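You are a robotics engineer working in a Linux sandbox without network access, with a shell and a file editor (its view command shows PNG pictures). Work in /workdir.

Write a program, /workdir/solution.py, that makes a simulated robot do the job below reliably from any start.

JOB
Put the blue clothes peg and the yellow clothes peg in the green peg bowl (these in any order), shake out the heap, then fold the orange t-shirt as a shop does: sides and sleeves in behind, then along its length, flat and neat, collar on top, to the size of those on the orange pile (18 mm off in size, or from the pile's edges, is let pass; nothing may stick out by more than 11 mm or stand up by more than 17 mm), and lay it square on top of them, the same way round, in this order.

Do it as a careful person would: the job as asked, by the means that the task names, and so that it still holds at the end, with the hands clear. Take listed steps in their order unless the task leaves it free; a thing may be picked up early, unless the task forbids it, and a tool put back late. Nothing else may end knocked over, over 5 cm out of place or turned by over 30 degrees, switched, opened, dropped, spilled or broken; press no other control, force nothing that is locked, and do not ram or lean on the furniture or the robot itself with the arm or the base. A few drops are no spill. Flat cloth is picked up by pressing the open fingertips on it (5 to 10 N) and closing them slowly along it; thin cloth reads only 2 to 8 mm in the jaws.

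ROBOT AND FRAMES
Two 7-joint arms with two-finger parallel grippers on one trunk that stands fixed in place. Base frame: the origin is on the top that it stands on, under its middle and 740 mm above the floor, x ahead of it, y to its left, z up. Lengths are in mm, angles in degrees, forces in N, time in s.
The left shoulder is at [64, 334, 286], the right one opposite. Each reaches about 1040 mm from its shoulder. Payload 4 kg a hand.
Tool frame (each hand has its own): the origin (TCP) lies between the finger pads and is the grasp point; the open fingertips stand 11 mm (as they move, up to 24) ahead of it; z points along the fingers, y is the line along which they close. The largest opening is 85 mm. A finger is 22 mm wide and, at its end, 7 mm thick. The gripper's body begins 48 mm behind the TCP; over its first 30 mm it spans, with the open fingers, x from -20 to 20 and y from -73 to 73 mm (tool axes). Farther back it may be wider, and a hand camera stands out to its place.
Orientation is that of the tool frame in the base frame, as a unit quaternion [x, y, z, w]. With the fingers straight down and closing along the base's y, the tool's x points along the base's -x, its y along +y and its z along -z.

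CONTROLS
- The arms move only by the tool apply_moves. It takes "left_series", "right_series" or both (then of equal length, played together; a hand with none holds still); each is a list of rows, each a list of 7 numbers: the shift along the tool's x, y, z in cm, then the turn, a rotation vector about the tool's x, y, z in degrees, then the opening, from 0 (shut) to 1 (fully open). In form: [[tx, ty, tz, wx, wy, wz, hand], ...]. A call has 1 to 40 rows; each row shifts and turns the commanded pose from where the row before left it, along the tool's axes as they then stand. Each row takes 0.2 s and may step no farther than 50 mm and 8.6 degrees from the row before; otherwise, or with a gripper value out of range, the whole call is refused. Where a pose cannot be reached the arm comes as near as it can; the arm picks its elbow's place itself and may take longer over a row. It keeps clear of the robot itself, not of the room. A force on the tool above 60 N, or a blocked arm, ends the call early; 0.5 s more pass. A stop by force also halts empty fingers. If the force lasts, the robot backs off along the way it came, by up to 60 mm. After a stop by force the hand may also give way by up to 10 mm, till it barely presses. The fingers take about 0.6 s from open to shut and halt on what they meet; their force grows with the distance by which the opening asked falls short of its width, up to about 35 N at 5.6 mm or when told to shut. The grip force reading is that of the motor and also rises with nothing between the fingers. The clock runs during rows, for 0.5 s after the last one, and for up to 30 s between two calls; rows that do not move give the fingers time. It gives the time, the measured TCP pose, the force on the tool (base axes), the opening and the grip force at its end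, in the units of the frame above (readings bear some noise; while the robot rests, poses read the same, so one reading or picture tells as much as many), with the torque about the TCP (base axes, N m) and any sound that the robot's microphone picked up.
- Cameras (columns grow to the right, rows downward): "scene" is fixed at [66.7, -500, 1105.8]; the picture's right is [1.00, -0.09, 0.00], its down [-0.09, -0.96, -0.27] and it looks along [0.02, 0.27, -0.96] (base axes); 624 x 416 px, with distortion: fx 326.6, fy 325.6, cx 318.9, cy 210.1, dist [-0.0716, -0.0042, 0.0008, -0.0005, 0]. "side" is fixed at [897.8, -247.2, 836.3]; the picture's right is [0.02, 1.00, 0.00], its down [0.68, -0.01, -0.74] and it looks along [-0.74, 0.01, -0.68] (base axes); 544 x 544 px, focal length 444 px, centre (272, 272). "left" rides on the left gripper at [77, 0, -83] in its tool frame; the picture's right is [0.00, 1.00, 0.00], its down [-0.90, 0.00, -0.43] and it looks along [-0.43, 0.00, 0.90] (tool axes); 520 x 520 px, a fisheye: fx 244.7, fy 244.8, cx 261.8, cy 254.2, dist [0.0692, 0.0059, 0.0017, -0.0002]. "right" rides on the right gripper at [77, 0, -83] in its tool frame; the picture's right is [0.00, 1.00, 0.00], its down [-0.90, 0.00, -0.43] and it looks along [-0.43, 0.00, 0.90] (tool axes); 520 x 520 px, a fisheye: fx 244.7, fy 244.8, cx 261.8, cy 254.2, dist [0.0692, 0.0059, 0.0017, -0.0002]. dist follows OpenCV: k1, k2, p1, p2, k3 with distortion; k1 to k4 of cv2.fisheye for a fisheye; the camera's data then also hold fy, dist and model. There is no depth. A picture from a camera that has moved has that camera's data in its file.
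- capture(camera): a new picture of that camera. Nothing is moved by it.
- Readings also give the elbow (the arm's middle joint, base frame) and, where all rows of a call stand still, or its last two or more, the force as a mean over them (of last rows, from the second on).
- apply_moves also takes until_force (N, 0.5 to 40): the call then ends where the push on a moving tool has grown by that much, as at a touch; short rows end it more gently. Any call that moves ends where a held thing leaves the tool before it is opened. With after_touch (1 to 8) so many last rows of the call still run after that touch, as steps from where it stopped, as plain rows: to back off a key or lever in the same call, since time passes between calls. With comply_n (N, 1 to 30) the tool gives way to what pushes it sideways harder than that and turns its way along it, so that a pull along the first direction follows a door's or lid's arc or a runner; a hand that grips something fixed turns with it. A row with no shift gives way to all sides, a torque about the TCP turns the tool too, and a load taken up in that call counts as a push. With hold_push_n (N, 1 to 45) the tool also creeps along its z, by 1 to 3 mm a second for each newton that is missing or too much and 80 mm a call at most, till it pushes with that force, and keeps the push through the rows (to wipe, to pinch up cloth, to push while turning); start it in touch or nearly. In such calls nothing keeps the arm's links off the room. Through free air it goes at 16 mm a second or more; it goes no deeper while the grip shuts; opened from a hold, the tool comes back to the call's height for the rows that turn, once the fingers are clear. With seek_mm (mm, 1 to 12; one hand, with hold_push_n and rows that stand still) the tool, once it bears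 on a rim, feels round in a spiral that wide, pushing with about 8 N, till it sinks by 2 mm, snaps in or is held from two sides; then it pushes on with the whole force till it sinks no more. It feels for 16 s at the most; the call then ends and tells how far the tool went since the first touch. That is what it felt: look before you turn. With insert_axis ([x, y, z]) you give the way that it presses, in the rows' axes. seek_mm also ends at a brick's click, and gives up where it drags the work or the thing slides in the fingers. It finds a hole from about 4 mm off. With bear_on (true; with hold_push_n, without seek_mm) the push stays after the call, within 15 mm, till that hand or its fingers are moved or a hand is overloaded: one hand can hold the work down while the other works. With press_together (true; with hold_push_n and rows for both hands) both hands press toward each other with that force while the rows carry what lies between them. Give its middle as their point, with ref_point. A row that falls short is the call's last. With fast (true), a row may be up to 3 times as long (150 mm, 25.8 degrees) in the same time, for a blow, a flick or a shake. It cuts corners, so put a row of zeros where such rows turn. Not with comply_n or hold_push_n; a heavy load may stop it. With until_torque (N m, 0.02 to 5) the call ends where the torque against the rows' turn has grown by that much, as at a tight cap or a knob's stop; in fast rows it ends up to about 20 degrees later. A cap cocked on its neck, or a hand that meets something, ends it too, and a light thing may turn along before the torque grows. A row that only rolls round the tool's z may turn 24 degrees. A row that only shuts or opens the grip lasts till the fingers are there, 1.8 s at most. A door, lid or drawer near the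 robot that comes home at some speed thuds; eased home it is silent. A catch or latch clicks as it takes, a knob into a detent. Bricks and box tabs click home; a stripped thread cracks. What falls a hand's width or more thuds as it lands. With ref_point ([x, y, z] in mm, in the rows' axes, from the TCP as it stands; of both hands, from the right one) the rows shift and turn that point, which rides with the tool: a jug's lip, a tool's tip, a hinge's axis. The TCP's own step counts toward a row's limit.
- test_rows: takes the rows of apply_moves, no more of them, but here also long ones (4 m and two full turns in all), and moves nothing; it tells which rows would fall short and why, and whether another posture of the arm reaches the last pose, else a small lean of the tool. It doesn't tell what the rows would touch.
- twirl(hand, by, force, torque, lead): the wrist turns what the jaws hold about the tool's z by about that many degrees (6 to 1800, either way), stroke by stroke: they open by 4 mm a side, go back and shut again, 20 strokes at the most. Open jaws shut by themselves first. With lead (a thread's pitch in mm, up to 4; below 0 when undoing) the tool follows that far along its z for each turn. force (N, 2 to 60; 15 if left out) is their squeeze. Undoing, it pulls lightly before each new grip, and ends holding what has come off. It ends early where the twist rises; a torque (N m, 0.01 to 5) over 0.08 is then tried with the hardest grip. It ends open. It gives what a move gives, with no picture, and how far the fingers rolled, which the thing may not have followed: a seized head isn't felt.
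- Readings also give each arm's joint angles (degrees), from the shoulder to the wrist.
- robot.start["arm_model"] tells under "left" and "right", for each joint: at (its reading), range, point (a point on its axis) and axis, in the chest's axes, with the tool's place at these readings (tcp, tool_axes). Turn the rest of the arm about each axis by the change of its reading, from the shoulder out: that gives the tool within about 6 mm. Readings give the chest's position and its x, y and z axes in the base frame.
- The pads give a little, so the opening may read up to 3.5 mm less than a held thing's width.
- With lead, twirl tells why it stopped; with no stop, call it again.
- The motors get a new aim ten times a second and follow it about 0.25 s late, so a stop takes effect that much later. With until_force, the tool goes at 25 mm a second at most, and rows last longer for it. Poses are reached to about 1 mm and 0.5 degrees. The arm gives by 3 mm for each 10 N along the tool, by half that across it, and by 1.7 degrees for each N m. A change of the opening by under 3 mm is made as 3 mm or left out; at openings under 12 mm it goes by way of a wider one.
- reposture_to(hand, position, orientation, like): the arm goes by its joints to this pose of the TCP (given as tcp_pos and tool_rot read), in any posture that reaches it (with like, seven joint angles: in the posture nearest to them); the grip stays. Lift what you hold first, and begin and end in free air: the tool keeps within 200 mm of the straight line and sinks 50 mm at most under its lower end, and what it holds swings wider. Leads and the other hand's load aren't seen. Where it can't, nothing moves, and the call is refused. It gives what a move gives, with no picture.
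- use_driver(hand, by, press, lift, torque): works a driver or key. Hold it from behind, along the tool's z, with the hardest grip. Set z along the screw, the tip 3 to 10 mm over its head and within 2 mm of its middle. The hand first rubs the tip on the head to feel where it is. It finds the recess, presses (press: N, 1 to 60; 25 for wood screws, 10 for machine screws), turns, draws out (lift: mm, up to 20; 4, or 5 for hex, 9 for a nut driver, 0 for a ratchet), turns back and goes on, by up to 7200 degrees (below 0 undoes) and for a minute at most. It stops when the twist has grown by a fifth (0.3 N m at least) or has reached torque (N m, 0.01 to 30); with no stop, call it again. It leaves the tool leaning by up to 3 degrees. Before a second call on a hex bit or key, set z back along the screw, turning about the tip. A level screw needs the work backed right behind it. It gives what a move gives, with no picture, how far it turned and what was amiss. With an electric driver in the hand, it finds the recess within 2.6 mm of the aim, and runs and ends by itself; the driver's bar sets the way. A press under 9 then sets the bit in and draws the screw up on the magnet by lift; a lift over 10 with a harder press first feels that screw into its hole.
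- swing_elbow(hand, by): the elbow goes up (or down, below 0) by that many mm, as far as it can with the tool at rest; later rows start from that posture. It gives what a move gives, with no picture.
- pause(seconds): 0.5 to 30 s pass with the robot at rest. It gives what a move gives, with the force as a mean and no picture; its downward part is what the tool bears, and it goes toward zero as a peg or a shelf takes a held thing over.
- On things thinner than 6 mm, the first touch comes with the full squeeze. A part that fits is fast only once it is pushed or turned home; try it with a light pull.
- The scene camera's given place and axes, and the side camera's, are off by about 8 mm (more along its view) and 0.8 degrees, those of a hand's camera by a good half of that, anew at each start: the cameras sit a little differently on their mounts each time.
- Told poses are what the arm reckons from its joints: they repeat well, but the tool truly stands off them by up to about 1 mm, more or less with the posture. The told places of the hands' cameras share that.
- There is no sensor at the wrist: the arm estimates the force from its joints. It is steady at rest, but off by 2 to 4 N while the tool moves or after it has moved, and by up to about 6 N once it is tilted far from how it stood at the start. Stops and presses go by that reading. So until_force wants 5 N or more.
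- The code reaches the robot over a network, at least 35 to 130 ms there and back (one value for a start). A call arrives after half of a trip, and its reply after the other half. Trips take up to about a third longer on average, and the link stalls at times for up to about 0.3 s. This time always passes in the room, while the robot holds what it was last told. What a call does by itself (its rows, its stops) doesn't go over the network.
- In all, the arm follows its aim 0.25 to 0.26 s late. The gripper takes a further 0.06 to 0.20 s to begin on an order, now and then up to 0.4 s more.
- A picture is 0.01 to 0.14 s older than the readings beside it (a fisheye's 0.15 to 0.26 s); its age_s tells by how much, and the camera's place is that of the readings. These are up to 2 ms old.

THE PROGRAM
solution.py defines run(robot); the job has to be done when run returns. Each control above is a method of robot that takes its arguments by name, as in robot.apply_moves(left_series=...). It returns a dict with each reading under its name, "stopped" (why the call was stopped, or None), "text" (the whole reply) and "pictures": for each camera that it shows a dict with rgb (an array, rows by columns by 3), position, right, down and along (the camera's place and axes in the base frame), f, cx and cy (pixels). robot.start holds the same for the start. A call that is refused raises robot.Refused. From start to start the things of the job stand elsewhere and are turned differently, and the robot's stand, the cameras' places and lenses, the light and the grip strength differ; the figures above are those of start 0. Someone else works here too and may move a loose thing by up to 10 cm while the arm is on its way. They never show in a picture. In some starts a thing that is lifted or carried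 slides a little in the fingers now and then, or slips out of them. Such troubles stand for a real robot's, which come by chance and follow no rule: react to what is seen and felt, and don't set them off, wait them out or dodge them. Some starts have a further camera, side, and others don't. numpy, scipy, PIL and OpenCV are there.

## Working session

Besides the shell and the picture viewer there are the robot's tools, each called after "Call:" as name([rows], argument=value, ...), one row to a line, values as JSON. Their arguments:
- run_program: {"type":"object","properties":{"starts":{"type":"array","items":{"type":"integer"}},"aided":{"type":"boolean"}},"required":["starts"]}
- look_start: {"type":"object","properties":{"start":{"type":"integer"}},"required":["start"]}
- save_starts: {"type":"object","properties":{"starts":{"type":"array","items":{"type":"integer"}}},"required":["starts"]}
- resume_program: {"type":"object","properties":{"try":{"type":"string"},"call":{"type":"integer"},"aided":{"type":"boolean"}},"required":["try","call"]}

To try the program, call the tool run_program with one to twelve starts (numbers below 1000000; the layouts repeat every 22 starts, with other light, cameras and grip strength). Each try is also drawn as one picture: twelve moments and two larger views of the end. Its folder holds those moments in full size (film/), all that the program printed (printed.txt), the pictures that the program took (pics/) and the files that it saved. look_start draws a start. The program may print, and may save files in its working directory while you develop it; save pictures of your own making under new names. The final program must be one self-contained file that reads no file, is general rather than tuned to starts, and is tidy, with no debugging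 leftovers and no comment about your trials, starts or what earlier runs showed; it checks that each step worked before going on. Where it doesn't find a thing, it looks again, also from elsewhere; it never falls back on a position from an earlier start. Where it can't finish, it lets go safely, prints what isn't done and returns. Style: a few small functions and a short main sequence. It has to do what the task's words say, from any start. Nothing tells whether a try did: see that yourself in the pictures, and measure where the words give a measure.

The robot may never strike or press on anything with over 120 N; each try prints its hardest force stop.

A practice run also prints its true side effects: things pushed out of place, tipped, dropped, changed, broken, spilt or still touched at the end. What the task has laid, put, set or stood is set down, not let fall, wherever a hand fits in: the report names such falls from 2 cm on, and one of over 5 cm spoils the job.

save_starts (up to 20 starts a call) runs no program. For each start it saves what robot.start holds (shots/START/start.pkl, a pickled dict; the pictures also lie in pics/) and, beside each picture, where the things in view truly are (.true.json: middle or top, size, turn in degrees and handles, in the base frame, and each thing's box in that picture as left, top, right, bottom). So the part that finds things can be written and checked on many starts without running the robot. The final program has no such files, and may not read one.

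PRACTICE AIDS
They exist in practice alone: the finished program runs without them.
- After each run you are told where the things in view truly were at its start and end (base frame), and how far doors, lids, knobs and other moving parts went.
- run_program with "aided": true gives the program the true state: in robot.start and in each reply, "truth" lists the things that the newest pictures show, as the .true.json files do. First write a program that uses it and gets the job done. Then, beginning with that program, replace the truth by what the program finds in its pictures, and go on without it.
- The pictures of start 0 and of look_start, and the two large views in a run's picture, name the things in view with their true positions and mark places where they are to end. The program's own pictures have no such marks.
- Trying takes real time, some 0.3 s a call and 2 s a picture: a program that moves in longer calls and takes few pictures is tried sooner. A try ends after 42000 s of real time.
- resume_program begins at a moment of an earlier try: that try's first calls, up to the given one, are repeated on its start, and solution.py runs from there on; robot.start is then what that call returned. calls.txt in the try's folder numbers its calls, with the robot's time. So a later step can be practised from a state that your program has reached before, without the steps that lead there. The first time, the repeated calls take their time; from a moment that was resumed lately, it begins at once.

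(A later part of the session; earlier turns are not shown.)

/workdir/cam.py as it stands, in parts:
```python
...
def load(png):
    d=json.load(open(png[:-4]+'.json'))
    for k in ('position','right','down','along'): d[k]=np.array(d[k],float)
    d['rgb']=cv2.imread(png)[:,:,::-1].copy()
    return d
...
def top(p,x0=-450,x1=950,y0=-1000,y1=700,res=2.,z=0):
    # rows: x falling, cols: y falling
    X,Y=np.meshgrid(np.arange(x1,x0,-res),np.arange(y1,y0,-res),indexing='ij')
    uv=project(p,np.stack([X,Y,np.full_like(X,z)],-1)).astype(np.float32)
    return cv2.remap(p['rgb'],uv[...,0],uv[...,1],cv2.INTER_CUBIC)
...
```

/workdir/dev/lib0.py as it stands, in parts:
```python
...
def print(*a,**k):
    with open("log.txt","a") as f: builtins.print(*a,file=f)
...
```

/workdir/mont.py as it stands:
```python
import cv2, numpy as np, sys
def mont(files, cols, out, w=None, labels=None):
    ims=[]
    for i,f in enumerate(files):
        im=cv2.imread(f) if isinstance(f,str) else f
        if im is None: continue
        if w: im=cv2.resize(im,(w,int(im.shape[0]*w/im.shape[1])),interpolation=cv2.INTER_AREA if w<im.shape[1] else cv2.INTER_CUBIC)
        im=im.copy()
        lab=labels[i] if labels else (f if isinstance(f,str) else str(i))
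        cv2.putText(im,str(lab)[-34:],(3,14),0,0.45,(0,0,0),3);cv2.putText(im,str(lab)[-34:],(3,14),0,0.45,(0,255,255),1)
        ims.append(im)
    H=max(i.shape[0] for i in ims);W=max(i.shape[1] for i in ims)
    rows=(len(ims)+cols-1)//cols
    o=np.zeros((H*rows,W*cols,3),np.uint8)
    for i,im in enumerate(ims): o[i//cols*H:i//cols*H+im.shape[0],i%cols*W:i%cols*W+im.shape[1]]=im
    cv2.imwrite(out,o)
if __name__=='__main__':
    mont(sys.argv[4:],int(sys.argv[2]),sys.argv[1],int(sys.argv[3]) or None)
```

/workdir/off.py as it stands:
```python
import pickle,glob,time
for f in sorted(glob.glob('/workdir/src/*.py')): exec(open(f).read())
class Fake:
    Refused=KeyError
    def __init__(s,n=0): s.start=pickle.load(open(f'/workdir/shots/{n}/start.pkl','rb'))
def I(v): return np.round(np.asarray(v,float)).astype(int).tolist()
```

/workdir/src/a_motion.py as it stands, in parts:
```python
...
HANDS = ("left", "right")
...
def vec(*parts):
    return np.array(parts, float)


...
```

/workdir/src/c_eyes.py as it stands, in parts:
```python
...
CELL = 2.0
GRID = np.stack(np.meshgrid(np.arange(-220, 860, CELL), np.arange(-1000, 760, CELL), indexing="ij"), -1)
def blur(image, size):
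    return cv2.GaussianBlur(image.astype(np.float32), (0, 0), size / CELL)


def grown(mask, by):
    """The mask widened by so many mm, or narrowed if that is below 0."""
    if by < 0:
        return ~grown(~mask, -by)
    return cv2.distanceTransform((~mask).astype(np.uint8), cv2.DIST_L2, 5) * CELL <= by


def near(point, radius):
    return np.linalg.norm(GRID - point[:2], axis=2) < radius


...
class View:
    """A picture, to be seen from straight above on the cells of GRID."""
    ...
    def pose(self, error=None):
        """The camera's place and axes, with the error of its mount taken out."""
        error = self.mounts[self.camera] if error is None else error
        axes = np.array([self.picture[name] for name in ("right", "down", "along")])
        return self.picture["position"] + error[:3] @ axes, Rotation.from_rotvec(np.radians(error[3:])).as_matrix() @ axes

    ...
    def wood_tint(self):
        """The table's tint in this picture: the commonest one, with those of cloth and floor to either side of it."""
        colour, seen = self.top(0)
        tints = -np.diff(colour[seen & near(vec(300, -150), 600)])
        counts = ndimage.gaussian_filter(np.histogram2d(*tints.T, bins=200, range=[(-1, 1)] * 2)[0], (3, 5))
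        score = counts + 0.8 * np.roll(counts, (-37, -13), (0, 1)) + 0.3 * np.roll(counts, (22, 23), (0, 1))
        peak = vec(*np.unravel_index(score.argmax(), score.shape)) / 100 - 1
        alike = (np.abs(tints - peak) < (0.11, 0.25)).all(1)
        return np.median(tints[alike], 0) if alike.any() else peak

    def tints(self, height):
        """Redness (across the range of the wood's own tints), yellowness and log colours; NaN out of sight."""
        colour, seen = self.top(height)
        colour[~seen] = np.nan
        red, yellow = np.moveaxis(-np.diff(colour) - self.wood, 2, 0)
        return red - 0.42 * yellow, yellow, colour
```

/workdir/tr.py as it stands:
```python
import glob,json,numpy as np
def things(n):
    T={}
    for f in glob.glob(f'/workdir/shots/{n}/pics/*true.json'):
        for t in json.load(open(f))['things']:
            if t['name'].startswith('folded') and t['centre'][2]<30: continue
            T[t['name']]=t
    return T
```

Call:
run_program(starts=[0,1,2,3,4,5,6,7,9,14,15,19], aided=true)

```text
start 0: the program ran to its end; ended at 19 s after 11 calls; force stops 0; side effects: none; picture: runs/036_start0/film.png
truly, at the start (base frame, mm): blue clothes peg middle [331.0, 47.0, 20.0], turned 81.0 degrees; green peg bowl middle [211.0, 41.0, 32.0], turned 93.0 degrees; yellow clothes peg middle [391.0, 51.0, 20.0], turned 105.0 degrees; orange t-shirt middle [16.0, -687.0, 35.0], its own corners (two of the hem, then the upper outer ends) [[95.0, -693.0, 2.0], [18.0, -711.0, 2.0], [0.0, -587.0, 1.0], [75.0, -760.0, 3.0]], the middle of its top edge [-77.0, -634.0, 2.0], 18% lying open; folded orange t-shirt middle [308.0, -146.0, 43.0], turned 94.0 degrees; folded orange t-shirt middle [302.0, -153.0, 22.0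], turned 92.0 degrees; shirt board middle [298.0, -80.0, 6.0], turned 93.0 degrees
truly, at the end (base frame, mm): blue clothes peg middle [331.0, 47.0, 20.0], turned 81.0 degrees; green peg bowl middle [211.0, 41.0, 32.0], turned 93.0 degrees; yellow clothes peg middle [391.0, 51.0, 20.0], turned 105.0 degrees; orange t-shirt middle [16.0, -687.0, 35.0], its own corners (two of the hem, then the upper outer ends) [[95.0, -693.0, 2.0], [18.0, -711.0, 2.0], [0.0, -587.0, 1.0], [75.0, -760.0, 3.0]], the middle of its top edge [-77.0, -634.0, 2.0], 18% lying open; folded orange t-shirt middle [308.0, -146.0, 43.0], turned 94.0 degrees; folded orange t-shirt middle [302.0, -153.0, 22.0], turned 92.0 degrees; shirt board middle [298.0, -80.0, 6.0], turned 93.0 degrees

start 1: the program ran to its end; ended at 16 s after 11 calls; force stops 0; side effects: none; picture: runs/036_start1/film.png
truly, at the start (base frame, mm): blue clothes peg middle [301.0, 111.0, 20.0], turned 87.0 degrees; green peg bowl middle [183.0, 93.0, 32.0], turned 99.0 degrees; yellow clothes peg middle [361.0, 120.0, 20.0], turned 111.0 degrees; orange t-shirt middle [154.0, -597.0, 35.0], its own corners (two of the hem, then the upper outer ends) [[229.0, -625.0, 2.0], [150.0, -621.0, 2.0], [166.0, -497.0, 1.0], [191.0, -684.0, 3.0]], the middle of its top edge [79.0, -521.0, 2.0], 18% lying open; folded orange t-shirt middle [296.0, -84.0, 43.0], turned 100.0 degrees; folded orange t-shirt middle [291.0, -92.0, 22.0], turned 97.0 degrees; shirt board middle [280.0, -19.0, 6.0], turned 99.0 degrees
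truly, at the end (base frame, mm): blue clothes peg middle [301.0, 111.0, 20.0], turned 87.0 degrees; green peg bowl middle [183.0, 93.0, 32.0], turned 99.0 degrees; yellow clothes peg middle [361.0, 120.0, 20.0], turned 111.0 degrees; orange t-shirt middle [154.0, -597.0, 35.0], its own corners (two of the hem, then the upper outer ends) [[229.0, -625.0, 2.0], [150.0, -621.0, 2.0], [166.0, -497.0, 1.0], [191.0, -684.0, 3.0]], the middle of its top edge [79.0, -521.0, 2.0], 18% lying open; folded orange t-shirt middle [296.0, -84.0, 43.0], turned 100.0 degrees; folded orange t-shirt middle [291.0, -92.0, 22.0], turned 97.0 degrees; shirt board middle [280.0, -19.0, 6.0], turned 99.0 degrees

start 2: the program ran to its end; ended at 18 s after 11 calls; force stops 0; side effects: none; picture: runs/036_start2/film.png
truly, at the start (base frame, mm): blue clothes peg middle [363.0, 19.0, 20.0], turned 83.0 degrees; green peg bowl middle [260.0, 8.0, 32.0], turned -84.0 degrees; yellow clothes peg middle [423.0, 24.0, 20.0], turned 107.0 degrees; orange t-shirt middle [141.0, -650.0, 35.0], its own corners (two of the hem, then the upper outer ends) [[221.0, -653.0, 2.0], [145.0, -674.0, 2.0], [122.0, -551.0, 1.0], [203.0, -721.0, 3.0]], the middle of its top edge [47.0, -601.0, 2.0], 18% lying open; folded orange t-shirt middle [344.0, -175.0, 43.0], turned 96.0 degrees; folded orange t-shirt middle [340.0, -182.0, 22.0], turned 93.0 degrees; shirt board middle [333.0, -109.0, 6.0], turned 95.0 degrees
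truly, at the end (base frame, mm): blue clothes peg middle [363.0, 19.0, 20.0], turned 83.0 degrees; green peg bowl middle [260.0, 8.0, 32.0], turned -84.0 degrees; yellow clothes peg middle [423.0, 24.0, 20.0], turned 107.0 degrees; orange t-shirt middle [141.0, -650.0, 35.0], its own corners (two of the hem, then the upper outer ends) [[221.0, -653.0, 2.0], [145.0, -674.0, 2.0], [122.0, -551.0, 1.0], [203.0, -721.0, 3.0]], the middle of its top edge [47.0, -601.0, 2.0], 18% lying open; folded orange t-shirt middle [344.0, -175.0, 43.0], turned 96.0 degrees; folded orange t-shirt middle [340.0, -182.0, 22.0], turned 93.0 degrees; shirt board middle [333.0, -109.0, 6.0], turned 95.0 degrees

start 3: the program ran to its end; ended at 16 s after 11 calls; force stops 0; side effects: none; picture: runs/036_start3/film.png
truly, at the start (base frame, mm): blue clothes peg middle [390.0, 4.0, 20.0], turned 75.0 degrees; green peg bowl middle [271.0, 10.0, 32.0], turned 87.0 degrees; yellow clothes peg middle [469.0, 14.0, 20.0], turned 67.0 degrees; orange t-shirt middle [88.0, -721.0, 35.0], its own corners (two of the hem, then the upper outer ends) [[162.0, -751.0, 2.0], [83.0, -745.0, 2.0], [103.0, -621.0, 1.0], [122.0, -809.0, 3.0]], the middle of its top edge [15.0, -643.0, 2.0], 18% lying open; folded orange t-shirt middle [346.0, -186.0, 43.0], turned 88.0 degrees; shirt board middle [344.0, -119.0, 6.0], turned 87.0 degrees; folded orange t-shirt middle [340.0, -192.0, 22.0], turned 86.0 degrees
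truly, at the end (base frame, mm): blue clothes peg middle [390.0, 4.0, 20.0], turned 75.0 degrees; green peg bowl middle [271.0, 10.0, 32.0], turned 87.0 degrees; yellow clothes peg middle [469.0, 14.0, 20.0], turned 67.0 degrees; orange t-shirt middle [88.0, -721.0, 35.0], its own corners (two of the hem, then the upper outer ends) [[162.0, -751.0, 2.0], [83.0, -745.0, 2.0], [103.0, -621.0, 1.0], [122.0, -809.0, 3.0]], the middle of its top edge [15.0, -643.0, 2.0], 18% lying open; folded orange t-shirt middle [346.0, -186.0, 43.0], turned 88.0 degrees; folded orange t-shirt middle [340.0, -192.0, 22.0], turned 86.0 degrees; shirt board middle [344.0, -119.0, 6.0], turned 87.0 degrees

start 4: the program ran to its end; ended at 23 s after 11 calls; force stops 0; side effects: none; picture: runs/036_start4/film.png
truly, at the start (base frame, mm): blue clothes peg middle [375.0, 100.0, 20.0], turned 78.0 degrees; green peg bowl middle [255.0, 100.0, 32.0], turned 90.0 degrees; yellow clothes peg middle [438.0, 124.0, 20.0], turned -43.0 degrees; orange t-shirt middle [84.0, -629.0, 35.0], its own corners (two of the hem, then the upper outer ends) [[162.0, -648.0, 2.0], [83.0, -653.0, 2.0], [85.0, -528.0, 1.0], [130.0, -711.0, 3.0]], the middle of its top edge [1.0, -562.0, 2.0], 18% lying open; folded orange t-shirt middle [340.0, -92.0, 43.0], turned 91.0 degrees; folded orange t-shirt middle [335.0, -98.0, 22.0], turned 89.0 degrees; shirt board middle [335.0, -25.0, 6.0], turned 90.0 degrees
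truly, at the end (base frame, mm): blue clothes peg middle [375.0, 100.0, 20.0], turned 78.0 degrees; green peg bowl middle [255.0, 100.0, 32.0], turned 90.0 degrees; yellow clothes peg middle [438.0, 124.0, 20.0], turned -43.0 degrees; orange t-shirt middle [84.0, -629.0, 35.0], its own corners (two of the hem, then the upper outer ends) [[162.0, -648.0, 2.0], [83.0, -653.0, 2.0], [85.0, -528.0, 1.0], [130.0, -711.0, 3.0]], the middle of its top edge [1.0, -562.0, 2.0], 18% lying open; folded orange t-shirt middle [340.0, -92.0, 43.0], turned 91.0 degrees; folded orange t-shirt middle [335.0, -98.0, 22.0], turned 89.0 degrees; shirt board middle [335.0, -25.0, 6.0], turned 90.0 degrees

start 5: the program ran to its end; ended at 17 s after 11 calls; force stops 0; side effects: none; picture: runs/036_start5/film.png
truly, at the start (base frame, mm): blue clothes peg middle [330.0, -58.0, 20.0], turned 93.0 degrees; green peg bowl middle [218.0, -47.0, 32.0], turned 88.0 degrees; yellow clothes peg middle [398.0, -53.0, 20.0], turned 100.0 degrees; orange t-shirt middle [47.0, -755.0, 35.0], its own corners (two of the hem, then the upper outer ends) [[121.0, -786.0, 2.0], [42.0, -778.0, 2.0], [64.0, -655.0, 1.0], [81.0, -843.0, 3.0]], the middle of its top edge [-24.0, -676.0, 2.0], 18% lying open; folded orange t-shirt middle [297.0, -242.0, 43.0], turned 89.0 degrees; shirt board middle [294.0, -175.0, 6.0], turned 88.0 degrees; folded orange t-shirt middle [291.0, -248.0, 22.0], turned 87.0 degrees
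truly, at the end (base frame, mm): blue clothes peg middle [330.0, -58.0, 20.0], turned 93.0 degrees; green peg bowl middle [218.0, -47.0, 32.0], turned 88.0 degrees; yellow clothes peg middle [398.0, -53.0, 20.0], turned 100.0 degrees; orange t-shirt middle [47.0, -755.0, 35.0], its own corners (two of the hem, then the upper outer ends) [[121.0, -786.0, 2.0], [42.0, -778.0, 2.0], [64.0, -655.0, 1.0], [81.0, -843.0, 3.0]], the middle of its top edge [-24.0, -676.0, 2.0], 18% lying open; folded orange t-shirt middle [297.0, -242.0, 43.0], turned 89.0 degrees; folded orange t-shirt middle [291.0, -248.0, 22.0], turned 87.0 degrees; shirt board middle [294.0, -175.0, 6.0], turned 88.0 degrees

start 6: the program ran to its end; ended at 18 s after 11 calls; force stops 0; side effects: none; picture: runs/036_start6/film.png
truly, at the start (base frame, mm): blue clothes peg middle [406.0, 39.0, 20.0], turned 75.0 degrees; green peg bowl middle [286.0, 45.0, 32.0], turned 87.0 degrees; yellow clothes peg middle [481.0, 56.0, 20.0], turned 99.0 degrees; orange t-shirt middle [78.0, -630.0, 35.0], its own corners (two of the hem, then the upper outer ends) [[156.0, -613.0, 2.0], [87.0, -653.0, 2.0], [33.0, -540.0, 1.0], [156.0, -683.0, 3.0]], the middle of its top edge [-26.0, -607.0, 2.0], 18% lying open; folded orange t-shirt middle [363.0, -151.0, 43.0], turned 89.0 degrees; folded orange t-shirt middle [357.0, -157.0, 22.0], turned 86.0 degrees; shirt board middle [360.0, -84.0, 6.0], turned 87.0 degrees
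truly, at the end (base frame, mm): blue clothes peg middle [406.0, 39.0, 20.0], turned 75.0 degrees; green peg bowl middle [286.0, 45.0, 32.0], turned 87.0 degrees; yellow clothes peg middle [481.0, 56.0, 20.0], turned 99.0 degrees; orange t-shirt middle [78.0, -630.0, 35.0], its own corners (two of the hem, then the upper outer ends) [[156.0, -613.0, 2.0], [87.0, -653.0, 2.0], [33.0, -540.0, 1.0], [156.0, -683.0, 3.0]], the middle of its top edge [-26.0, -607.0, 2.0], 18% lying open; folded orange t-shirt middle [363.0, -151.0, 43.0], turned 89.0 degrees; folded orange t-shirt middle [357.0, -157.0, 22.0], turned 86.0 degrees; shirt board middle [360.0, -84.0, 6.0], turned 87.0 degrees

start 7: the program ran to its end; ended at 24 s after 11 calls; force stops 0; side effects: none; picture: runs/036_start7/film.png
truly, at the start (base frame, mm): blue clothes peg middle [318.0, 110.0, 20.0], turned 79.0 degrees; green peg bowl middle [223.0, 112.0, 32.0], turned -86.0 degrees; yellow clothes peg middle [390.0, 124.0, 20.0], turned 124.0 degrees; orange t-shirt middle [20.0, -582.0, 35.0], its own corners (two of the hem, then the upper outer ends) [[98.0, -599.0, 2.0], [19.0, -606.0, 2.0], [19.0, -481.0, 1.0], [68.0, -663.0, 3.0]], the middle of its top edge [-64.0, -517.0, 2.0], 18% lying open; folded orange t-shirt middle [286.0, -82.0, 43.0], turned 92.0 degrees; folded orange t-shirt middle [280.0, -89.0, 22.0], turned 89.0 degrees; shirt board middle [280.0, -15.0, 6.0], turned 91.0 degrees
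truly, at the end (base frame, mm): blue clothes peg middle [318.0, 110.0, 20.0], turned 79.0 degrees; green peg bowl middle [223.0, 112.0, 32.0], turned -86.0 degrees; yellow clothes peg middle [390.0, 124.0, 20.0], turned 124.0 degrees; orange t-shirt middle [20.0, -582.0, 35.0], its own corners (two of the hem, then the upper outer ends) [[98.0, -599.0, 2.0], [19.0, -606.0, 2.0], [19.0, -481.0, 1.0], [68.0, -663.0, 3.0]], the middle of its top edge [-64.0, -517.0, 2.0], 18% lying open; folded orange t-shirt middle [286.0, -82.0, 43.0], turned 92.0 degrees; folded orange t-shirt middle [280.0, -89.0, 22.0], turned 89.0 degrees; shirt board middle [280.0, -15.0, 6.0], turned 91.0 degrees

start 9: the program ran to its end; ended at 16 s after 11 calls; force stops 0; side effects: none; picture: runs/036_start9/film.png
truly, at the start (base frame, mm): blue clothes peg middle [359.0, 105.0, 20.0], turned 86.0 degrees; green peg bowl middle [231.0, 100.0, 32.0], turned -120.0 degrees; yellow clothes peg middle [419.0, 113.0, 20.0], turned 110.0 degrees; orange t-shirt middle [128.0, -570.0, 35.0], its own corners (two of the hem, then the upper outer ends) [[202.0, -601.0, 2.0], [123.0, -593.0, 2.0], [145.0, -470.0, 1.0], [161.0, -658.0, 3.0]], the middle of its top edge [58.0, -490.0, 2.0], 18% lying open; folded orange t-shirt middle [351.0, -90.0, 43.0], turned 99.0 degrees; folded orange t-shirt middle [346.0, -97.0, 22.0], turned 96.0 degrees; shirt board middle [337.0, -24.0, 6.0], turned 98.0 degrees
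truly, at the end (base frame, mm): blue clothes peg middle [359.0, 105.0, 20.0], turned 86.0 degrees; green peg bowl middle [231.0, 100.0, 32.0], turned -120.0 degrees; yellow clothes peg middle [419.0, 113.0, 20.0], turned 110.0 degrees; orange t-shirt middle [128.0, -570.0, 35.0], its own corners (two of the hem, then the upper outer ends) [[202.0, -601.0, 2.0], [123.0, -593.0, 2.0], [145.0, -470.0, 1.0], [161.0, -658.0, 3.0]], the middle of its top edge [58.0, -490.0, 2.0], 18% lying open; folded orange t-shirt middle [351.0, -90.0, 43.0], turned 99.0 degrees; folded orange t-shirt middle [346.0, -97.0, 22.0], turned 96.0 degrees; shirt board middle [337.0, -24.0, 6.0], turned 98.0 degrees

start 14: the program ran to its end; ended at 22 s after 11 calls; force stops 0; side effects: none; picture: runs/036_start14/film.png
truly, at the start (base frame, mm): blue clothes peg middle [244.0, 76.0, 20.0], turned -144.0 degrees; green peg bowl middle [142.0, 63.0, 32.0], turned 93.0 degrees; yellow clothes peg middle [322.0, 72.0, 20.0], turned 105.0 degrees; orange t-shirt middle [35.0, -627.0, 35.0], its own corners (two of the hem, then the upper outer ends) [[114.0, -616.0, 2.0], [44.0, -650.0, 1.0], [-2.0, -533.0, 1.0], [109.0, -686.0, 3.0]], the middle of its top edge [-67.0, -596.0, 2.0], 18% lying open; folded orange t-shirt middle [237.0, -125.0, 43.0], turned 94.0 degrees; folded orange t-shirt middle [232.0, -131.0, 22.0], turned 91.0 degrees; shirt board middle [228.0, -58.0, 6.0], turned 93.0 degrees
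truly, at the end (base frame, mm): blue clothes peg middle [244.0, 76.0, 20.0], turned -144.0 degrees; green peg bowl middle [142.0, 63.0, 32.0], turned 93.0 degrees; yellow clothes peg middle [322.0, 72.0, 20.0], turned 105.0 degrees; orange t-shirt middle [35.0, -627.0, 35.0], its own corners (two of the hem, then the upper outer ends) [[114.0, -616.0, 2.0], [44.0, -650.0, 1.0], [-2.0, -533.0, 1.0], [109.0, -686.0, 3.0]], the middle of its top edge [-67.0, -596.0, 2.0], 18% lying open; folded orange t-shirt middle [237.0, -125.0, 43.0], turned 94.0 degrees; folded orange t-shirt middle [232.0, -131.0, 22.0], turned 91.0 degrees; shirt board middle [228.0, -58.0, 6.0], turned 93.0 degrees

start 15: the program ran to its end; ended at 20 s after 11 calls; force stops 0; side effects: none; picture: runs/036_start15/film.png
truly, at the start (base frame, mm): blue clothes peg middle [198.0, 256.0, 20.0], turned 124.0 degrees; green peg bowl middle [115.0, 170.0, 32.0], turned 136.0 degrees; yellow clothes peg middle [240.0, 300.0, 20.0], turned 148.0 degrees; orange t-shirt middle [589.0, -372.0, 35.0], its own corners (two of the hem, then the upper outer ends) [[633.0, -306.0, 2.0], [611.0, -382.0, 2.0], [494.0, -336.0, 1.0], [681.0, -357.0, 3.0]], the middle of its top edge [497.0, -427.0, 2.0], 18% lying open; folded orange t-shirt middle [313.0, 98.0, 43.0], turned 137.0 degrees; folded orange t-shirt middle [313.0, 90.0, 22.0], turned 135.0 degrees; shirt board middle [261.0, 141.0, 6.0], turned 136.0 degrees
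truly, at the end (base frame, mm): blue clothes peg middle [198.0, 256.0, 20.0], turned 124.0 degrees; green peg bowl middle [115.0, 170.0, 32.0], turned 136.0 degrees; yellow clothes peg middle [240.0, 300.0, 20.0], turned 148.0 degrees; orange t-shirt middle [589.0, -372.0, 35.0], its own corners (two of the hem, then the upper outer ends) [[633.0, -306.0, 2.0], [611.0, -382.0, 2.0], [494.0, -336.0, 1.0], [681.0, -357.0, 3.0]], the middle of its top edge [497.0, -427.0, 2.0], 18% lying open; folded orange t-shirt middle [313.0, 98.0, 43.0], turned 137.0 degrees; folded orange t-shirt middle [313.0, 90.0, 22.0], turned 135.0 degrees; shirt board middle [261.0, 141.0, 6.0], turned 136.0 degrees; light switch rocker middle [329.0, -732.0, 453.0], turned to 7.0 degrees (shut -7.0, open 7.0)
truly, parts that move: light switch rocker turns from -7 (shut) to 7 (open) degrees: 7 at the start, 7 to 7 on the way, 7 at the end

start 19: the program ran to its end; ended at 20 s after 11 calls; force stops 0; side effects: none; picture: runs/036_start19/film.png
truly, at the start (base frame, mm): blue clothes peg middle [341.0, 27.0, 20.0], turned 137.0 degrees; green peg bowl middle [234.0, -5.0, 32.0], turned 95.0 degrees; yellow clothes peg middle [434.0, 17.0, 20.0], turned 36.0 degrees; orange t-shirt middle [64.0, -714.0, 35.0], its own corners (two of the hem, then the upper outer ends) [[144.0, -722.0, 2.0], [66.0, -737.0, 2.0], [52.0, -613.0, 1.0], [121.0, -789.0, 3.0]], the middle of its top edge [-27.0, -658.0, 2.0], 18% lying open; folded orange t-shirt middle [336.0, -189.0, 43.0], turned 96.0 degrees; folded orange t-shirt middle [331.0, -195.0, 22.0], turned 94.0 degrees; shirt board middle [325.0, -122.0, 6.0], turned 95.0 degrees
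truly, at the end (base frame, mm): blue clothes peg middle [341.0, 27.0, 20.0], turned 137.0 degrees; green peg bowl middle [234.0, -5.0, 32.0], turned 95.0 degrees; yellow clothes peg middle [434.0, 17.0, 20.0], turned 36.0 degrees; orange t-shirt middle [64.0, -714.0, 35.0], its own corners (two of the hem, then the upper outer ends) [[144.0, -722.0, 2.0], [66.0, -737.0, 2.0], [52.0, -613.0, 1.0], [121.0, -789.0, 3.0]], the middle of its top edge [-27.0, -658.0, 2.0], 18% lying open; folded orange t-shirt middle [336.0, -189.0, 43.0], turned 96.0 degrees; folded orange t-shirt middle [331.0, -195.0, 22.0], turned 94.0 degrees; shirt board middle [325.0, -122.0, 6.0], turned 95.0 degrees
```

```bash
cd /workdir; cat >> off.py <<'E'
import cam, json, os
from mont import mont
def views(run,mounts=None,pat='*'):
    mounts=mounts if mounts is not None else {c:np.zeros(6) for c in ('left','right','scene','side')}
    return [View(cam.load(f),f[:-4].split('_')[-1],mounts) for f in sorted(glob.glob(f'/workdir/runs/{run}/pics/{pat}.png')) if 'side' not in f]
def show(im):  # x up, y left
    return np.ascontiguousarray(im[::-1,::-1])
def rgbtop(v,z=0):
    c,s=v.top(z); return show((np.clip(np.exp(c)-4,0,255)*s[...,None]).astype(np.uint8)[...,::-1])
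def grey(a,lo,hi): return show(cv2.cvtColor(np.clip((np.nan_to_num(a,nan=lo)-lo)/(hi-lo)*255,0,255).astype(np.uint8),cv2.COLOR_GRAY2BGR))
E
cat > t1.py <<'E'
from off import *
t=time.time(); V=views('036_start14'); print(time.time()-t)
ims=[]
for v in V:
    print(v.camera,v.wood)
V=[V[i] for i in (3,4,5,6)]
for v in V:
    r,y,c=v.tints(0); ims+=[rgbtop(v),grey(r,-.3,.4),grey(y,-.3,.3)]
mont(ims,3,'pics/t.png',620)
E
./py t1.py; cat runs/036_start14/log.txt | cut -c1-150 | grep -v ' T '
```

```text
0.6738278865814209
left [-0.3358109  -0.06507969]
right [0.09088445 0.23233724]
scene [0.14369369 0.26828504]
left [-0.11840463  0.12015176]
right [-0.12911987  0.01784945]
scene [0.1460917  0.27172232]
left [-0.1181612   0.12482119]
right [0.08438492 0.22283173]
   plan left room 1.00 way [0] of 1 cpu 0.01
   plan right room 1.00 way [0] of 1 cpu 0.00
1 [5|3] apply   L[324,267,402] o85.3 F[0,-1,0] q[23,-6,8,95,1,91,-1]
2 [13|8] repos   R[276,-546,400] o85.3 F[2,0,-2] q[-45,-1,1,91,0,91,0]
3 [14|8] pause  
4 [14|9] captu left 
5 [14|10] captu right 
6 [14|10] captu scene 
   plan left room 1.00 way [0] of 1 cpu 0.01
   plan right room 1.00 way [0] of 1 cpu 0.01
7 [16|11] apply   L[283,95,400] o85.3 F[0,0,-1] q[37,2,-9,88,0,90,0]
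8 [20|13] repos   R[265,-233,400] o85.3 F[1,-1,-1] q[23,-12,-2,100,0,92,1]
9 [21|14] pause  
10 [21|15] captu left 
11 [21|15] captu right 
```

View /workdir/pics/t.png

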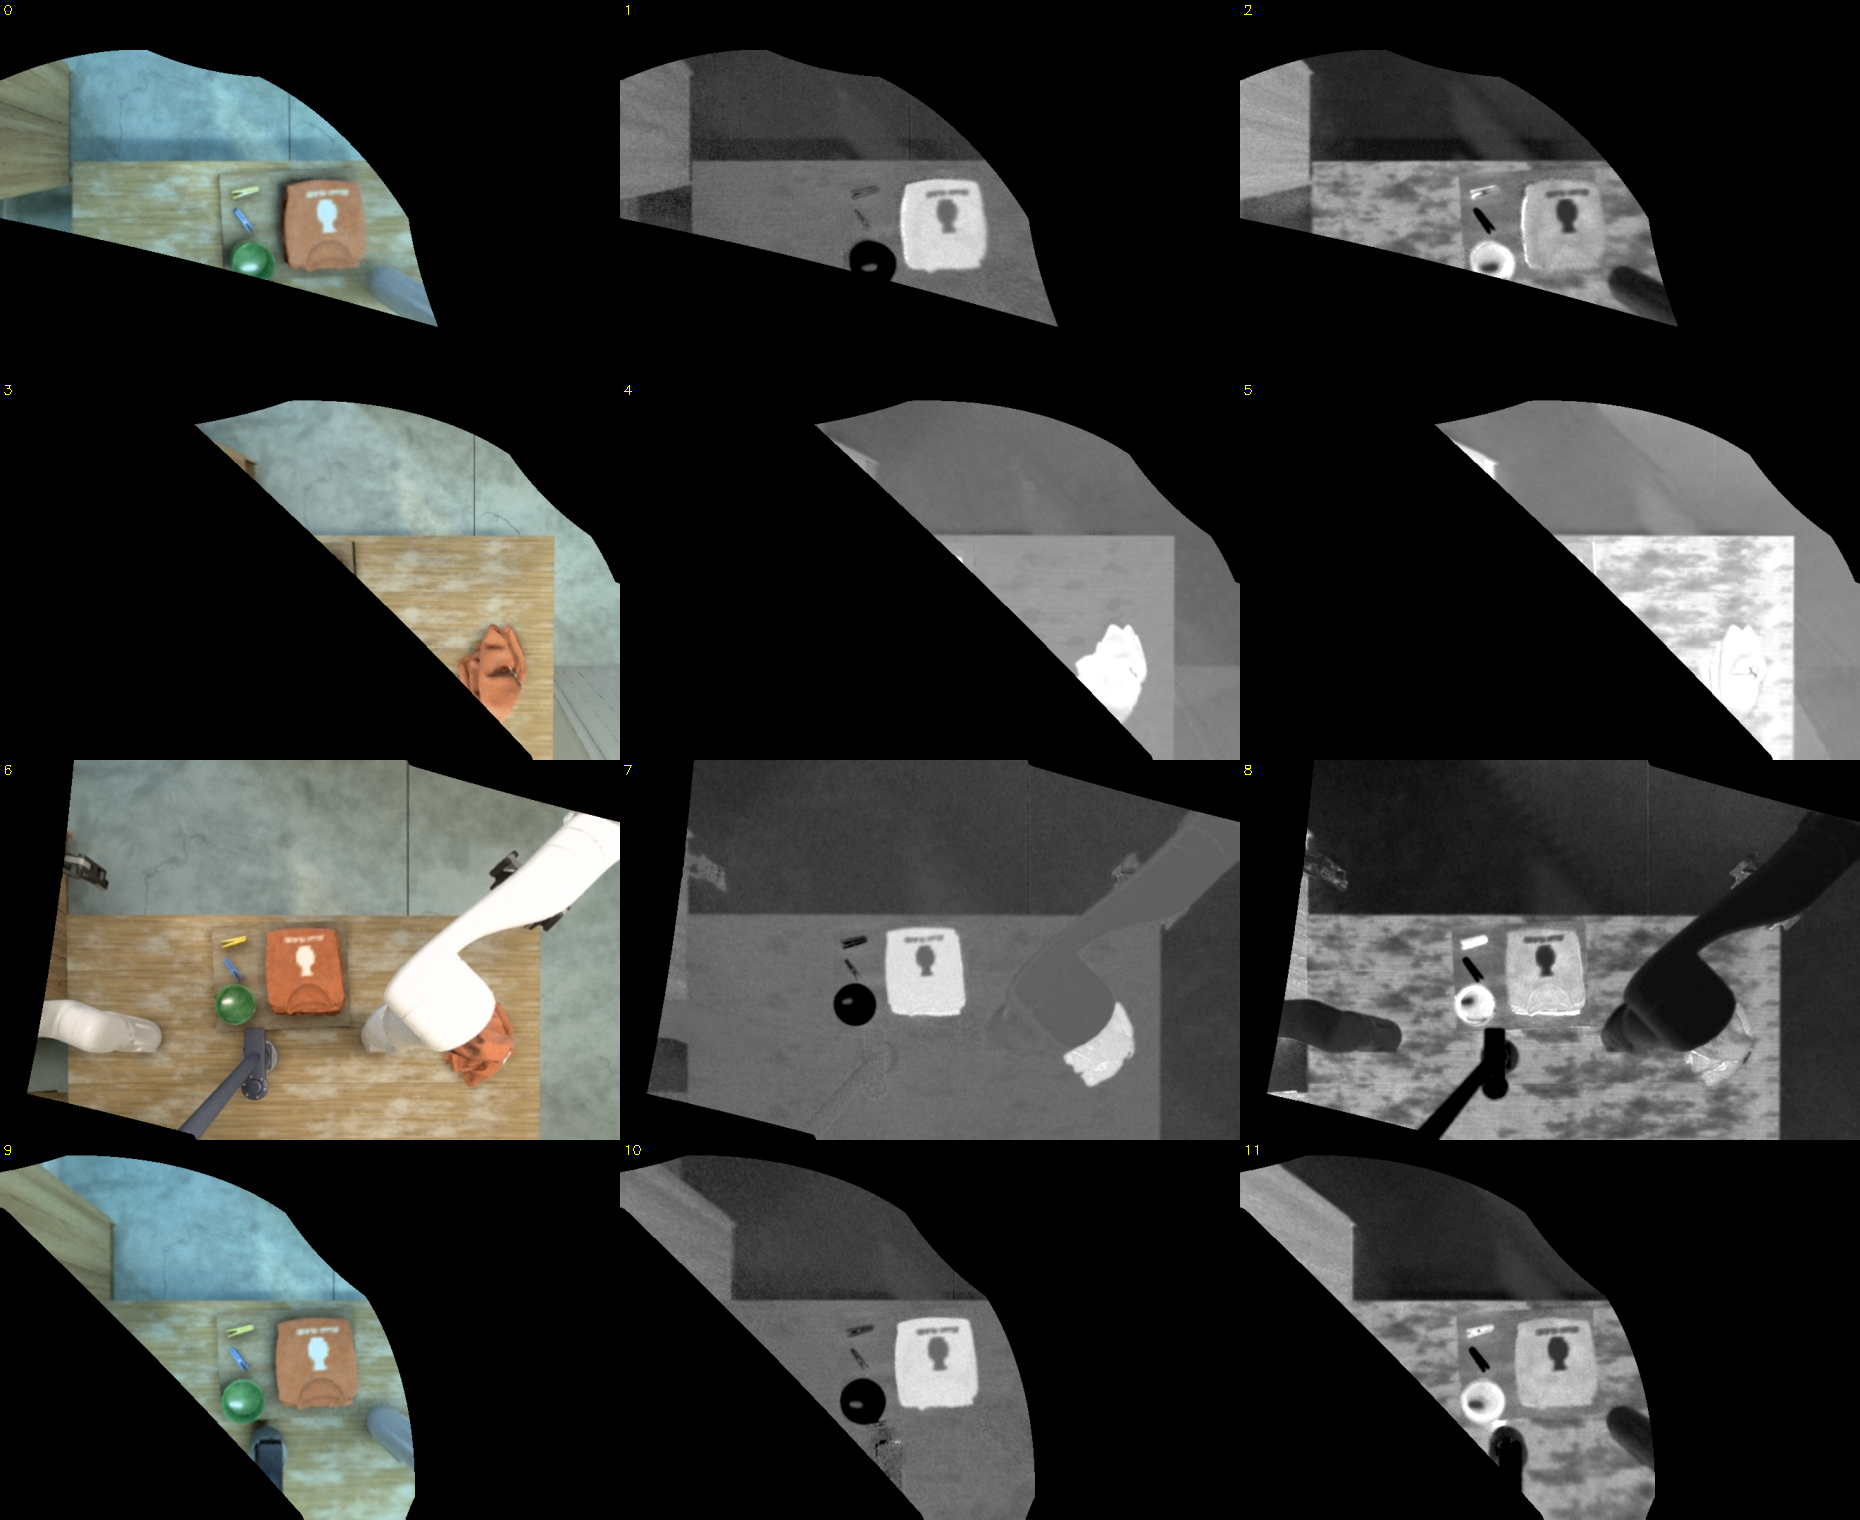

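```bash
cd /workdir; python3 - <<'E'
s=open('src/c_eyes.py').read()
s=s.replace('''the commonest one, with those of cloth and floor to either side of it."""''','''the commonest one before the robot, unless that is the cloth's."""''')
s=s.replace("seen & near(vec(300, -150), 600)","seen & (np.abs(GRID - (200, -150)) < (200, 600)).all(2)")
s=s.replace(" + 0.3 * np.roll(counts, (22, 23), (0, 1))","")
s+='''

def grain(view):
    """The pattern of the bare table, and where it is seen."""
    red, yellow, _ = view.tints(0)
    red, yellow = blur(np.nan_to_num(red, nan=1), 4), blur(np.nan_to_num(yellow), 3)
    return yellow, (np.abs(red) < 0.07) & (np.abs(yellow) < 0.2)


def matches(first, second, half=18, slack=14):
    """Pairs of places at which two patterns show the same patch."""
    free = grown(first[1] & second[1], -CELL * (half + 10))
    pairs, wide = [], half + slack
    for i, j in np.argwhere(free[wide:-wide:half, wide:-wide:half]) * half + wide:
        fit = cv2.matchTemplate(second[0][i - wide:i + wide + 1, j - wide:j + wide + 1],
                                first[0][i - half:i + half + 1, j - half:j + half + 1], cv2.TM_CCOEFF_NORMED)
        peak = np.maximum(fit - fit.max() + 0.03, 0)
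        if fit.max() > 0.9 and peak[1:-1, 1:-1].sum() > 0.999 * peak.sum():
            pairs.append([GRID[i, j], GRID[i, j] + (vec(*ndimage.center_of_mass(peak)) - slack) * CELL])
    return np.array(pairs).reshape(-1, 2, 2)


def mount_errors(views):
    """How each camera sits on its mount (mm, degrees), such that all views agree on the table's pattern."""
    cameras = sorted({view.camera for view in views})
    spread = np.array([vec(5, 5, 6, 0.5, 0.5, 0.5) * (1 if camera in HANDS else 2) for camera in cameras])
    grains, links = [grain(view) for view in views], []
    for a, b in zip(*np.triu_indices(len(views), 1)):
        pairs = matches(grains[a], grains[b])
        links.append([(view, (np.c_[places, np.zeros(len(places))] - view.pose()[0]) @ view.pose()[1].T)
                      for view, places in ((views[a], pairs[:, 0]), (views[b], pairs[:, 1]))])

    def errors(guess):
        return dict(zip(cameras, guess.reshape(-1, 6) * spread))

    def landing(view, rays, guess):
        origin, axes = view.pose(errors(guess)[view.camera])
        rays = rays @ axes
        return origin[:2] - rays[:, :2] * origin[2] / rays[:, 2:]

    def misses(guess):
        return np.concatenate([guess] + [(landing(*a, guess) - landing(*b, guess)).ravel() / 2 for a, b in links])

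    result = optimize.least_squares(misses, np.zeros(spread.size), loss="soft_l1")
    DEBUG.append((len(result.fun) // 2, np.median(np.abs(misses(0 * result.x))) * 2, np.median(np.abs(result.fun)) * 2))
    return errors(result.x)
DEBUG = []
'''
open('src/c_eyes.py','w').write(s)
E
cat > t1.py <<'E'
from off import *
from tr import things
np.set_printoptions(precision=1,suppress=True,linewidth=200)
for n in (0,1,2,3,4,5,6,7,9,14,15,19):
    V=views(f'036_start{n}'); T=things(n)
    def pegs():
        out=[]
        for v in V:
            if v.camera=='scene': continue
            r,y,c=v.tints(21); p=vec(*T['blue clothes peg']['centre'][:2])
            m=near(p,60); 
            if np.isnan(r[m]).any(): continue
            m&=(y<-.35)
            if m.any(): out.append((v.camera[0],(GRID[m].mean(0)-p).round(1).tolist()))
        return out
    a=pegs()
    t=time.time(); e=mount_errors(V); V[0].mounts.update(e)
    print(n,'%.1fs'%(time.time()-t),np.array(DEBUG[-1]),*e.values()); print('   ',a,'\n   ',pegs())
E
./py t1.py
```

```text
0 1.2s [1033.     6.6    0.4] [ 2.9  5.9 -0.6 -0.3 -0.3 -0.1] [ 1.2 -3.1  0.8 -0.3  0.6  0.4] [-8.6  8.7 -1.3  0.4  0.2 -0.5]
    [('l', [-2.4, -6.2]), ('l', [3.4, 4.2]), ('l', [5.9, 0.3]), ('r', [-0.1, -9.2])] 
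    [('l', [0.1, -0.3]), ('l', [-1.0, -1.7]), ('l', [0.0, -1.2]), ('r', [1.9, -2.4])]
1 1.2s [1123.     6.1    0.2] [ 3.5  0.4  5.7 -0.3 -0.1 -0.1] [ 2.   4.5 -3.9  0.3  0.3  0. ] [0.1 1.7 9.4 0.2 0.6 0.1]
    [('l', [-1.1, -4.2]), ('l', [0.6, 2.2]), ('l', [3.4, 3.2]), ('r', [4.4, -4.4])] 
    [('l', [0.2, -1.8]), ('l', [-0.0, -0.8]), ('l', [0.1, -0.4]), ('r', [-0.1, -1.8])]
2 1.2s [973.    6.7   0.3] [-0.8  0.7  9.   0.  -0.1 -0.4] [ 2.5  0.5  3.   0.3 -0.4 -0.3] [  6.6  -1.9 -12.5  -0.   -0.6   0.1]
    [('l', [-6.8, 0.2]), ('l', [4.9, -3.7]), ('l', [4.2, -2.7]), ('r', [-0.5, 9.6])] 
    [('l', [-1.2, 0.1]), ('l', [-1.0, -0.9]), ('l', [-1.0, -0.5]), ('r', [-1.6, -0.2])]
3 1.3s [1267.     5.8    0.3] [2.2 2.4 6.4 0.  0.5 0.3] [ 0.8  0.   1.9 -0.2  0.5  0.3] [ 2.1  1.2 -6.6 -0.  -0.9 -0.2]
    [('l', [-3.8, 1.3]), ('l', [4.9, -8.9]), ('l', [3.4, -6.6]), ('r', [1.6, -4.5])] 
    [('l', [1.0, -1.1]), ('l', [1.0, -1.9]), ('l', [1.1, -1.0]), ('r', [0.4, 0.1])]
4 1.3s [1651.     3.     0.3] [ 0.3  0.   1.9 -0.1 -0.   0.3] [-0.4  1.5  9.7  0.1 -0.6  0.3] [ 1.8 -1.8 -0.5  0.2  0.  -0.5]
    [('l', [-0.8, 0.8]), ('l', [-2.3, -3.7]), ('l', [-1.7, -1.4]), ('r', [6.2, 11.3])] 
    [('l', [-1.3, -0.5]), ('l', [-1.7, -2.9]), ('l', [-1.7, -0.6])]
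5 1.3s [1526.     6.     0.2] [ 4.8 -1.9  0.3  0.3  0.4 -0.3] [ 1.  -0.8 -4.1 -0.3 -0.3 -0.1] [ 4.9  3.5 -7.6 -0.7 -0.6  0.1]
    [('l', [-1.0, -4.1]), ('l', [3.3, -0.9]), ('l', [4.1, -1.0]), ('r', [-5.5, 1.1])] 
    [('l', [0.3, -0.2]), ('l', [-0.4, -2.0]), ('l', [0.2, -1.2]), ('r', [0.4, 0.9])]
6 1.2s [1455.     5.4    0.3] [ 3.3 -1.1 -2.9 -0.2  0.1 -0.1] [-1.2  5.9  6.8  0.2 -0.3  0.6] [ 7.2 -4.2 -3.5  0.5  0.4 -0.1]
    [('l', [3.7, -4.3]), ('l', [-1.8, 1.2]), ('l', [0.0, 3.9]), ('r', [13.3, 3.8])] 
    [('l', [0.8, -0.9]), ('l', [0.6, -2.8]), ('l', [0.9, -0.8]), ('r', [0.6, -1.1])]
7 1.1s [1112.     5.2    0.3] [-1.   3.9  0.6  0.1 -0.2 -0. ] [ 0.2 -0.1 -3.3  0.  -0.3  0.2] [-3.8  6.5 -6.2  0.1  0.7 -0.8]
    [('l', [-3.5, -1.3]), ('l', [3.6, -2.3]), ('l', [3.2, -4.3]), ('r', [-0.6, -1.0])] 
    [('l', [0.3, 0.1]), ('l', [-0.9, -2.2]), ('l', [-0.6, -1.6]), ('r', [-0.4, -0.8])]
9 1.2s [1155.     5.     0.3] [ 4.3  4.6 -9.6  0.   0.1  0.3] [ 2.4  0.6  0.7  0.5 -0.4 -0.1] [ 6.1  0.4 13.5 -0.1  0.  -0.1]
    [('l', [3.8, -5.7]), ('l', [1.9, 3.5]), ('l', [2.3, -0.2]), ('r', [2.9, 7.9])] 
    [('l', [1.0, 0.0]), ('l', [0.6, -1.8]), ('l', [0.6, 0.4]), ('r', [0.6, -0.8])]
14 0.9s [435.    3.2   0.2] [-3.1 -2.3  0.9 -0.3 -0.2 -0.2] [-2.5  7.5  8.6  0.6 -0.2  0.1] [  3.9   2.4 -11.1   0.2  -0.8   0.1]
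    [('l', [0.2, 2.9]), ('l', [-1.7, 4.0]), ('r', [13.7, 8.9])] 
    [('l', [4.0, 3.6]), ('l', [2.1, 1.6]), ('r', [0.1, -0.1])]
15 1.5s [1805.     3.7    0.3] [ 5.4 -0.9  3.7  0.7 -0.2 -0.3] [ 2.8  4.7  6.7 -0.5  0.1 -0.2] [-4.3 -3.7  3.7  0.2 -0.5 -0.1]
    [('r', [-0.7, 8.8])] 
    [('l', [0.5, 1.5]), ('r', [0.8, -1.3])]
19 1.2s [1452.     4.     0.4] [-2.8 -1.5  6.6  0.  -0.1 -0. ] [-0.4  3.2  6.   0.  -0.1  0.3] [ 1.1 -7.6 19.5  0.2 -0.   0.6]
    [('l', [-1.9, 3.5]), ('l', [-0.6, -6.4]), ('l', [-0.5, -5.8]), ('r', [6.6, 2.9])] 
    [('l', [-0.0, -1.3]), ('l', [-1.1, -0.3]), ('l', [-0.1, -2.9]), ('r', [-0.4, -0.5])]
```

```bash
cd /workdir; for r in 016 017 018 019 020 021; do echo "== $r"; awk '/^def run\(robot\)/{p=1} p' runs/${r}_start2/solution.py | cut -c1-330; done
```

```text
== 016
def run(robot):
    rig,spy=begin(robot)
    rig.move({'left':[Step(vec(190,40,440),aim(-80,-85)),Step(vec(190,-60,330)),Step(vec(190,-350,60),aim(-85,-55)),Step(vec(190,-385,35))],
              'right':[Step(vec(440,40,440),aim(30,-60)),Step(vec(440,-60,330)),Step(vec(440,-350,60),aim(30,-85)),Step(vec(440,-405,32))]})
    rig.move({'left':[Step(opening=50,rows=3),Step(vec(200,-385,120)),Step(vec(400,-100,380),aim(-50,-80),85)],'right':[Step(opening=50,rows=3),Step(vec(440,-405,120)),Step(vec(450,-400,380),aim(0,-80),85)]})
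    rig.look('side');rig.look('left');rig.look('right')
== 017
def run(robot):
    rig,spy=begin(robot)
    rig.move({'left':[Step(vec(260,-300,150)),Step(vec(330,-60,380),aim(-70,-85),85)],'right':[Step(vec(440,-405,120)),Step(vec(400,-300,380),aim(30,-85),85)]})
    rig.look('side');rig.look('left');rig.look('right')
== 018
def run(robot):
    rig,spy=begin(robot)
    R=aim(-90,-90)
    rig.move({'right':[Step(tip((360,-335),60,R,80),R,80),Step(tip((360,-335),5,R,80),rows=3),Step(rows=2)]})
    rig.move({'right':[Step(tip((360,-440),3,R,80),rows=6),Step(tip((360,-440),100,R,80))]})
    views(rig)
    P={'left':(452,-5),'right':(440,-350)}
    Rs={'left':aim(-90,-90),'right':aim(90,-90)}
    o=40
    rig.move({h:[Step(tip(P[h],50,Rs[h],o),Rs[h],o),Step(tip(P[h],8,Rs[h],o)),Step(tip(P[h],-1,Rs[h],o),rows=2),Step(rows=2)] for h in HANDS})
    rig.move({h:[Step(tip(P[h],-1.5,Rs[h],0),opening=0,rows=4),Step(rows=1)] for h in HANDS})
    rig.look('left');rig.look('right')
    rig.move({h:[Step(tip(vec(*P[h])-(150,0),180,Rs[h]))] for h in HANDS})
    rig.look('side');rig.look('left');rig.look('right')
    rig.move({h:[Step(tip(P[h],5,Rs[h])),Step(opening=40),Step(tip(P[h],60,Rs[h]))] for h in HANDS},pace=30)
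    views(rig)
== 019
def run(robot):
    rig,spy=begin(robot)
    P={'left':(228,-70),'right':(478,-75)}
    Rs={'left':aim(0,-90),'right':aim(-30,-90)}
    rig.move({'right':[Step(vec(490,-150,300))],'left':[Step(vec(240,0,300))]})
    qpinch(rig,P,Rs)
    rig.look('left');rig.look('right')
    TL=turn(vec(-1,0.2,0),45)@Rs['left'];TR=turn(vec(0,-1,0),25)@aim(0,-90)
    rig.move({'left':[Step(vec(215,-300,330),TL),Step(vec(205,-300,540))],'right':[Step(vec(475,-300,330),TR),Step(vec(480,-300,540))]})
    rig.look('side')
    for k in range(4):
        if rig.force('left')[0]-rig.force('right')[0]>8: break
        rig.move({'left':[Step(rig.pos('left')-vec(6,0,0))],'right':[Step(rig.pos('right')+vec(6,0,0))]})
    p={h:rig.pos(h) for h in HANDS}
    rig.move({h:[Step(p[h]+vec(0,80,40)),Step(),Step(p[h]),Step(),Step(p[h]+vec(0,80,40)),Step(),Step(p[h]),Step(rows=4)] for h in HANDS},pace=140)
    rig.look('side');rig.look('left');rig.look('right')
    rig.move({'left':[Step(vec(p['left'][0],-400,460)),Step(vec(p['left'][0],30,60),Rs['left']),Step(vec(p['left'][0],60,28)),Step(opening=40),Step(vec(p['left'][0],60,128))],
              'right':[Step(vec(p['right'][0],-400,460)),Step(vec(p['right'][0],30,60),aim(0,-90)),Step(vec(p['right'][0],60,28)),Step(opening=40),Step(vec(p['right'][0],60,128))]})
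    rig.move({'right':[Step(vec(480,-300,300))]})
    views(rig)
== 020
def run(robot):
    rig,spy=begin(robot)
    tuck(rig,{'left':(466,66),'right':(437,-335)},{'left':aim(-90,-90),'right':aim(90,-90)},-1)
    tuck(rig,{'left':(260,70),'right':(231,-335)},{'left':aim(-90,-90),'right':turn(vec(0,1,0),17)@aim(90,-90)},1)
== 021
def run(robot):
    rig,spy=begin(robot)
    tuck(rig,{'left':(466,66),'right':(437,-335)},{'left':aim(-90,-90),'right':aim(90,-90)},-1)
    tuck(rig,{'left':(280,70),'right':(251,-335)},{'left':aim(-90,-90),'right':turn(vec(0,1,0),12)@aim(90,-90)},1,rows=2)
```

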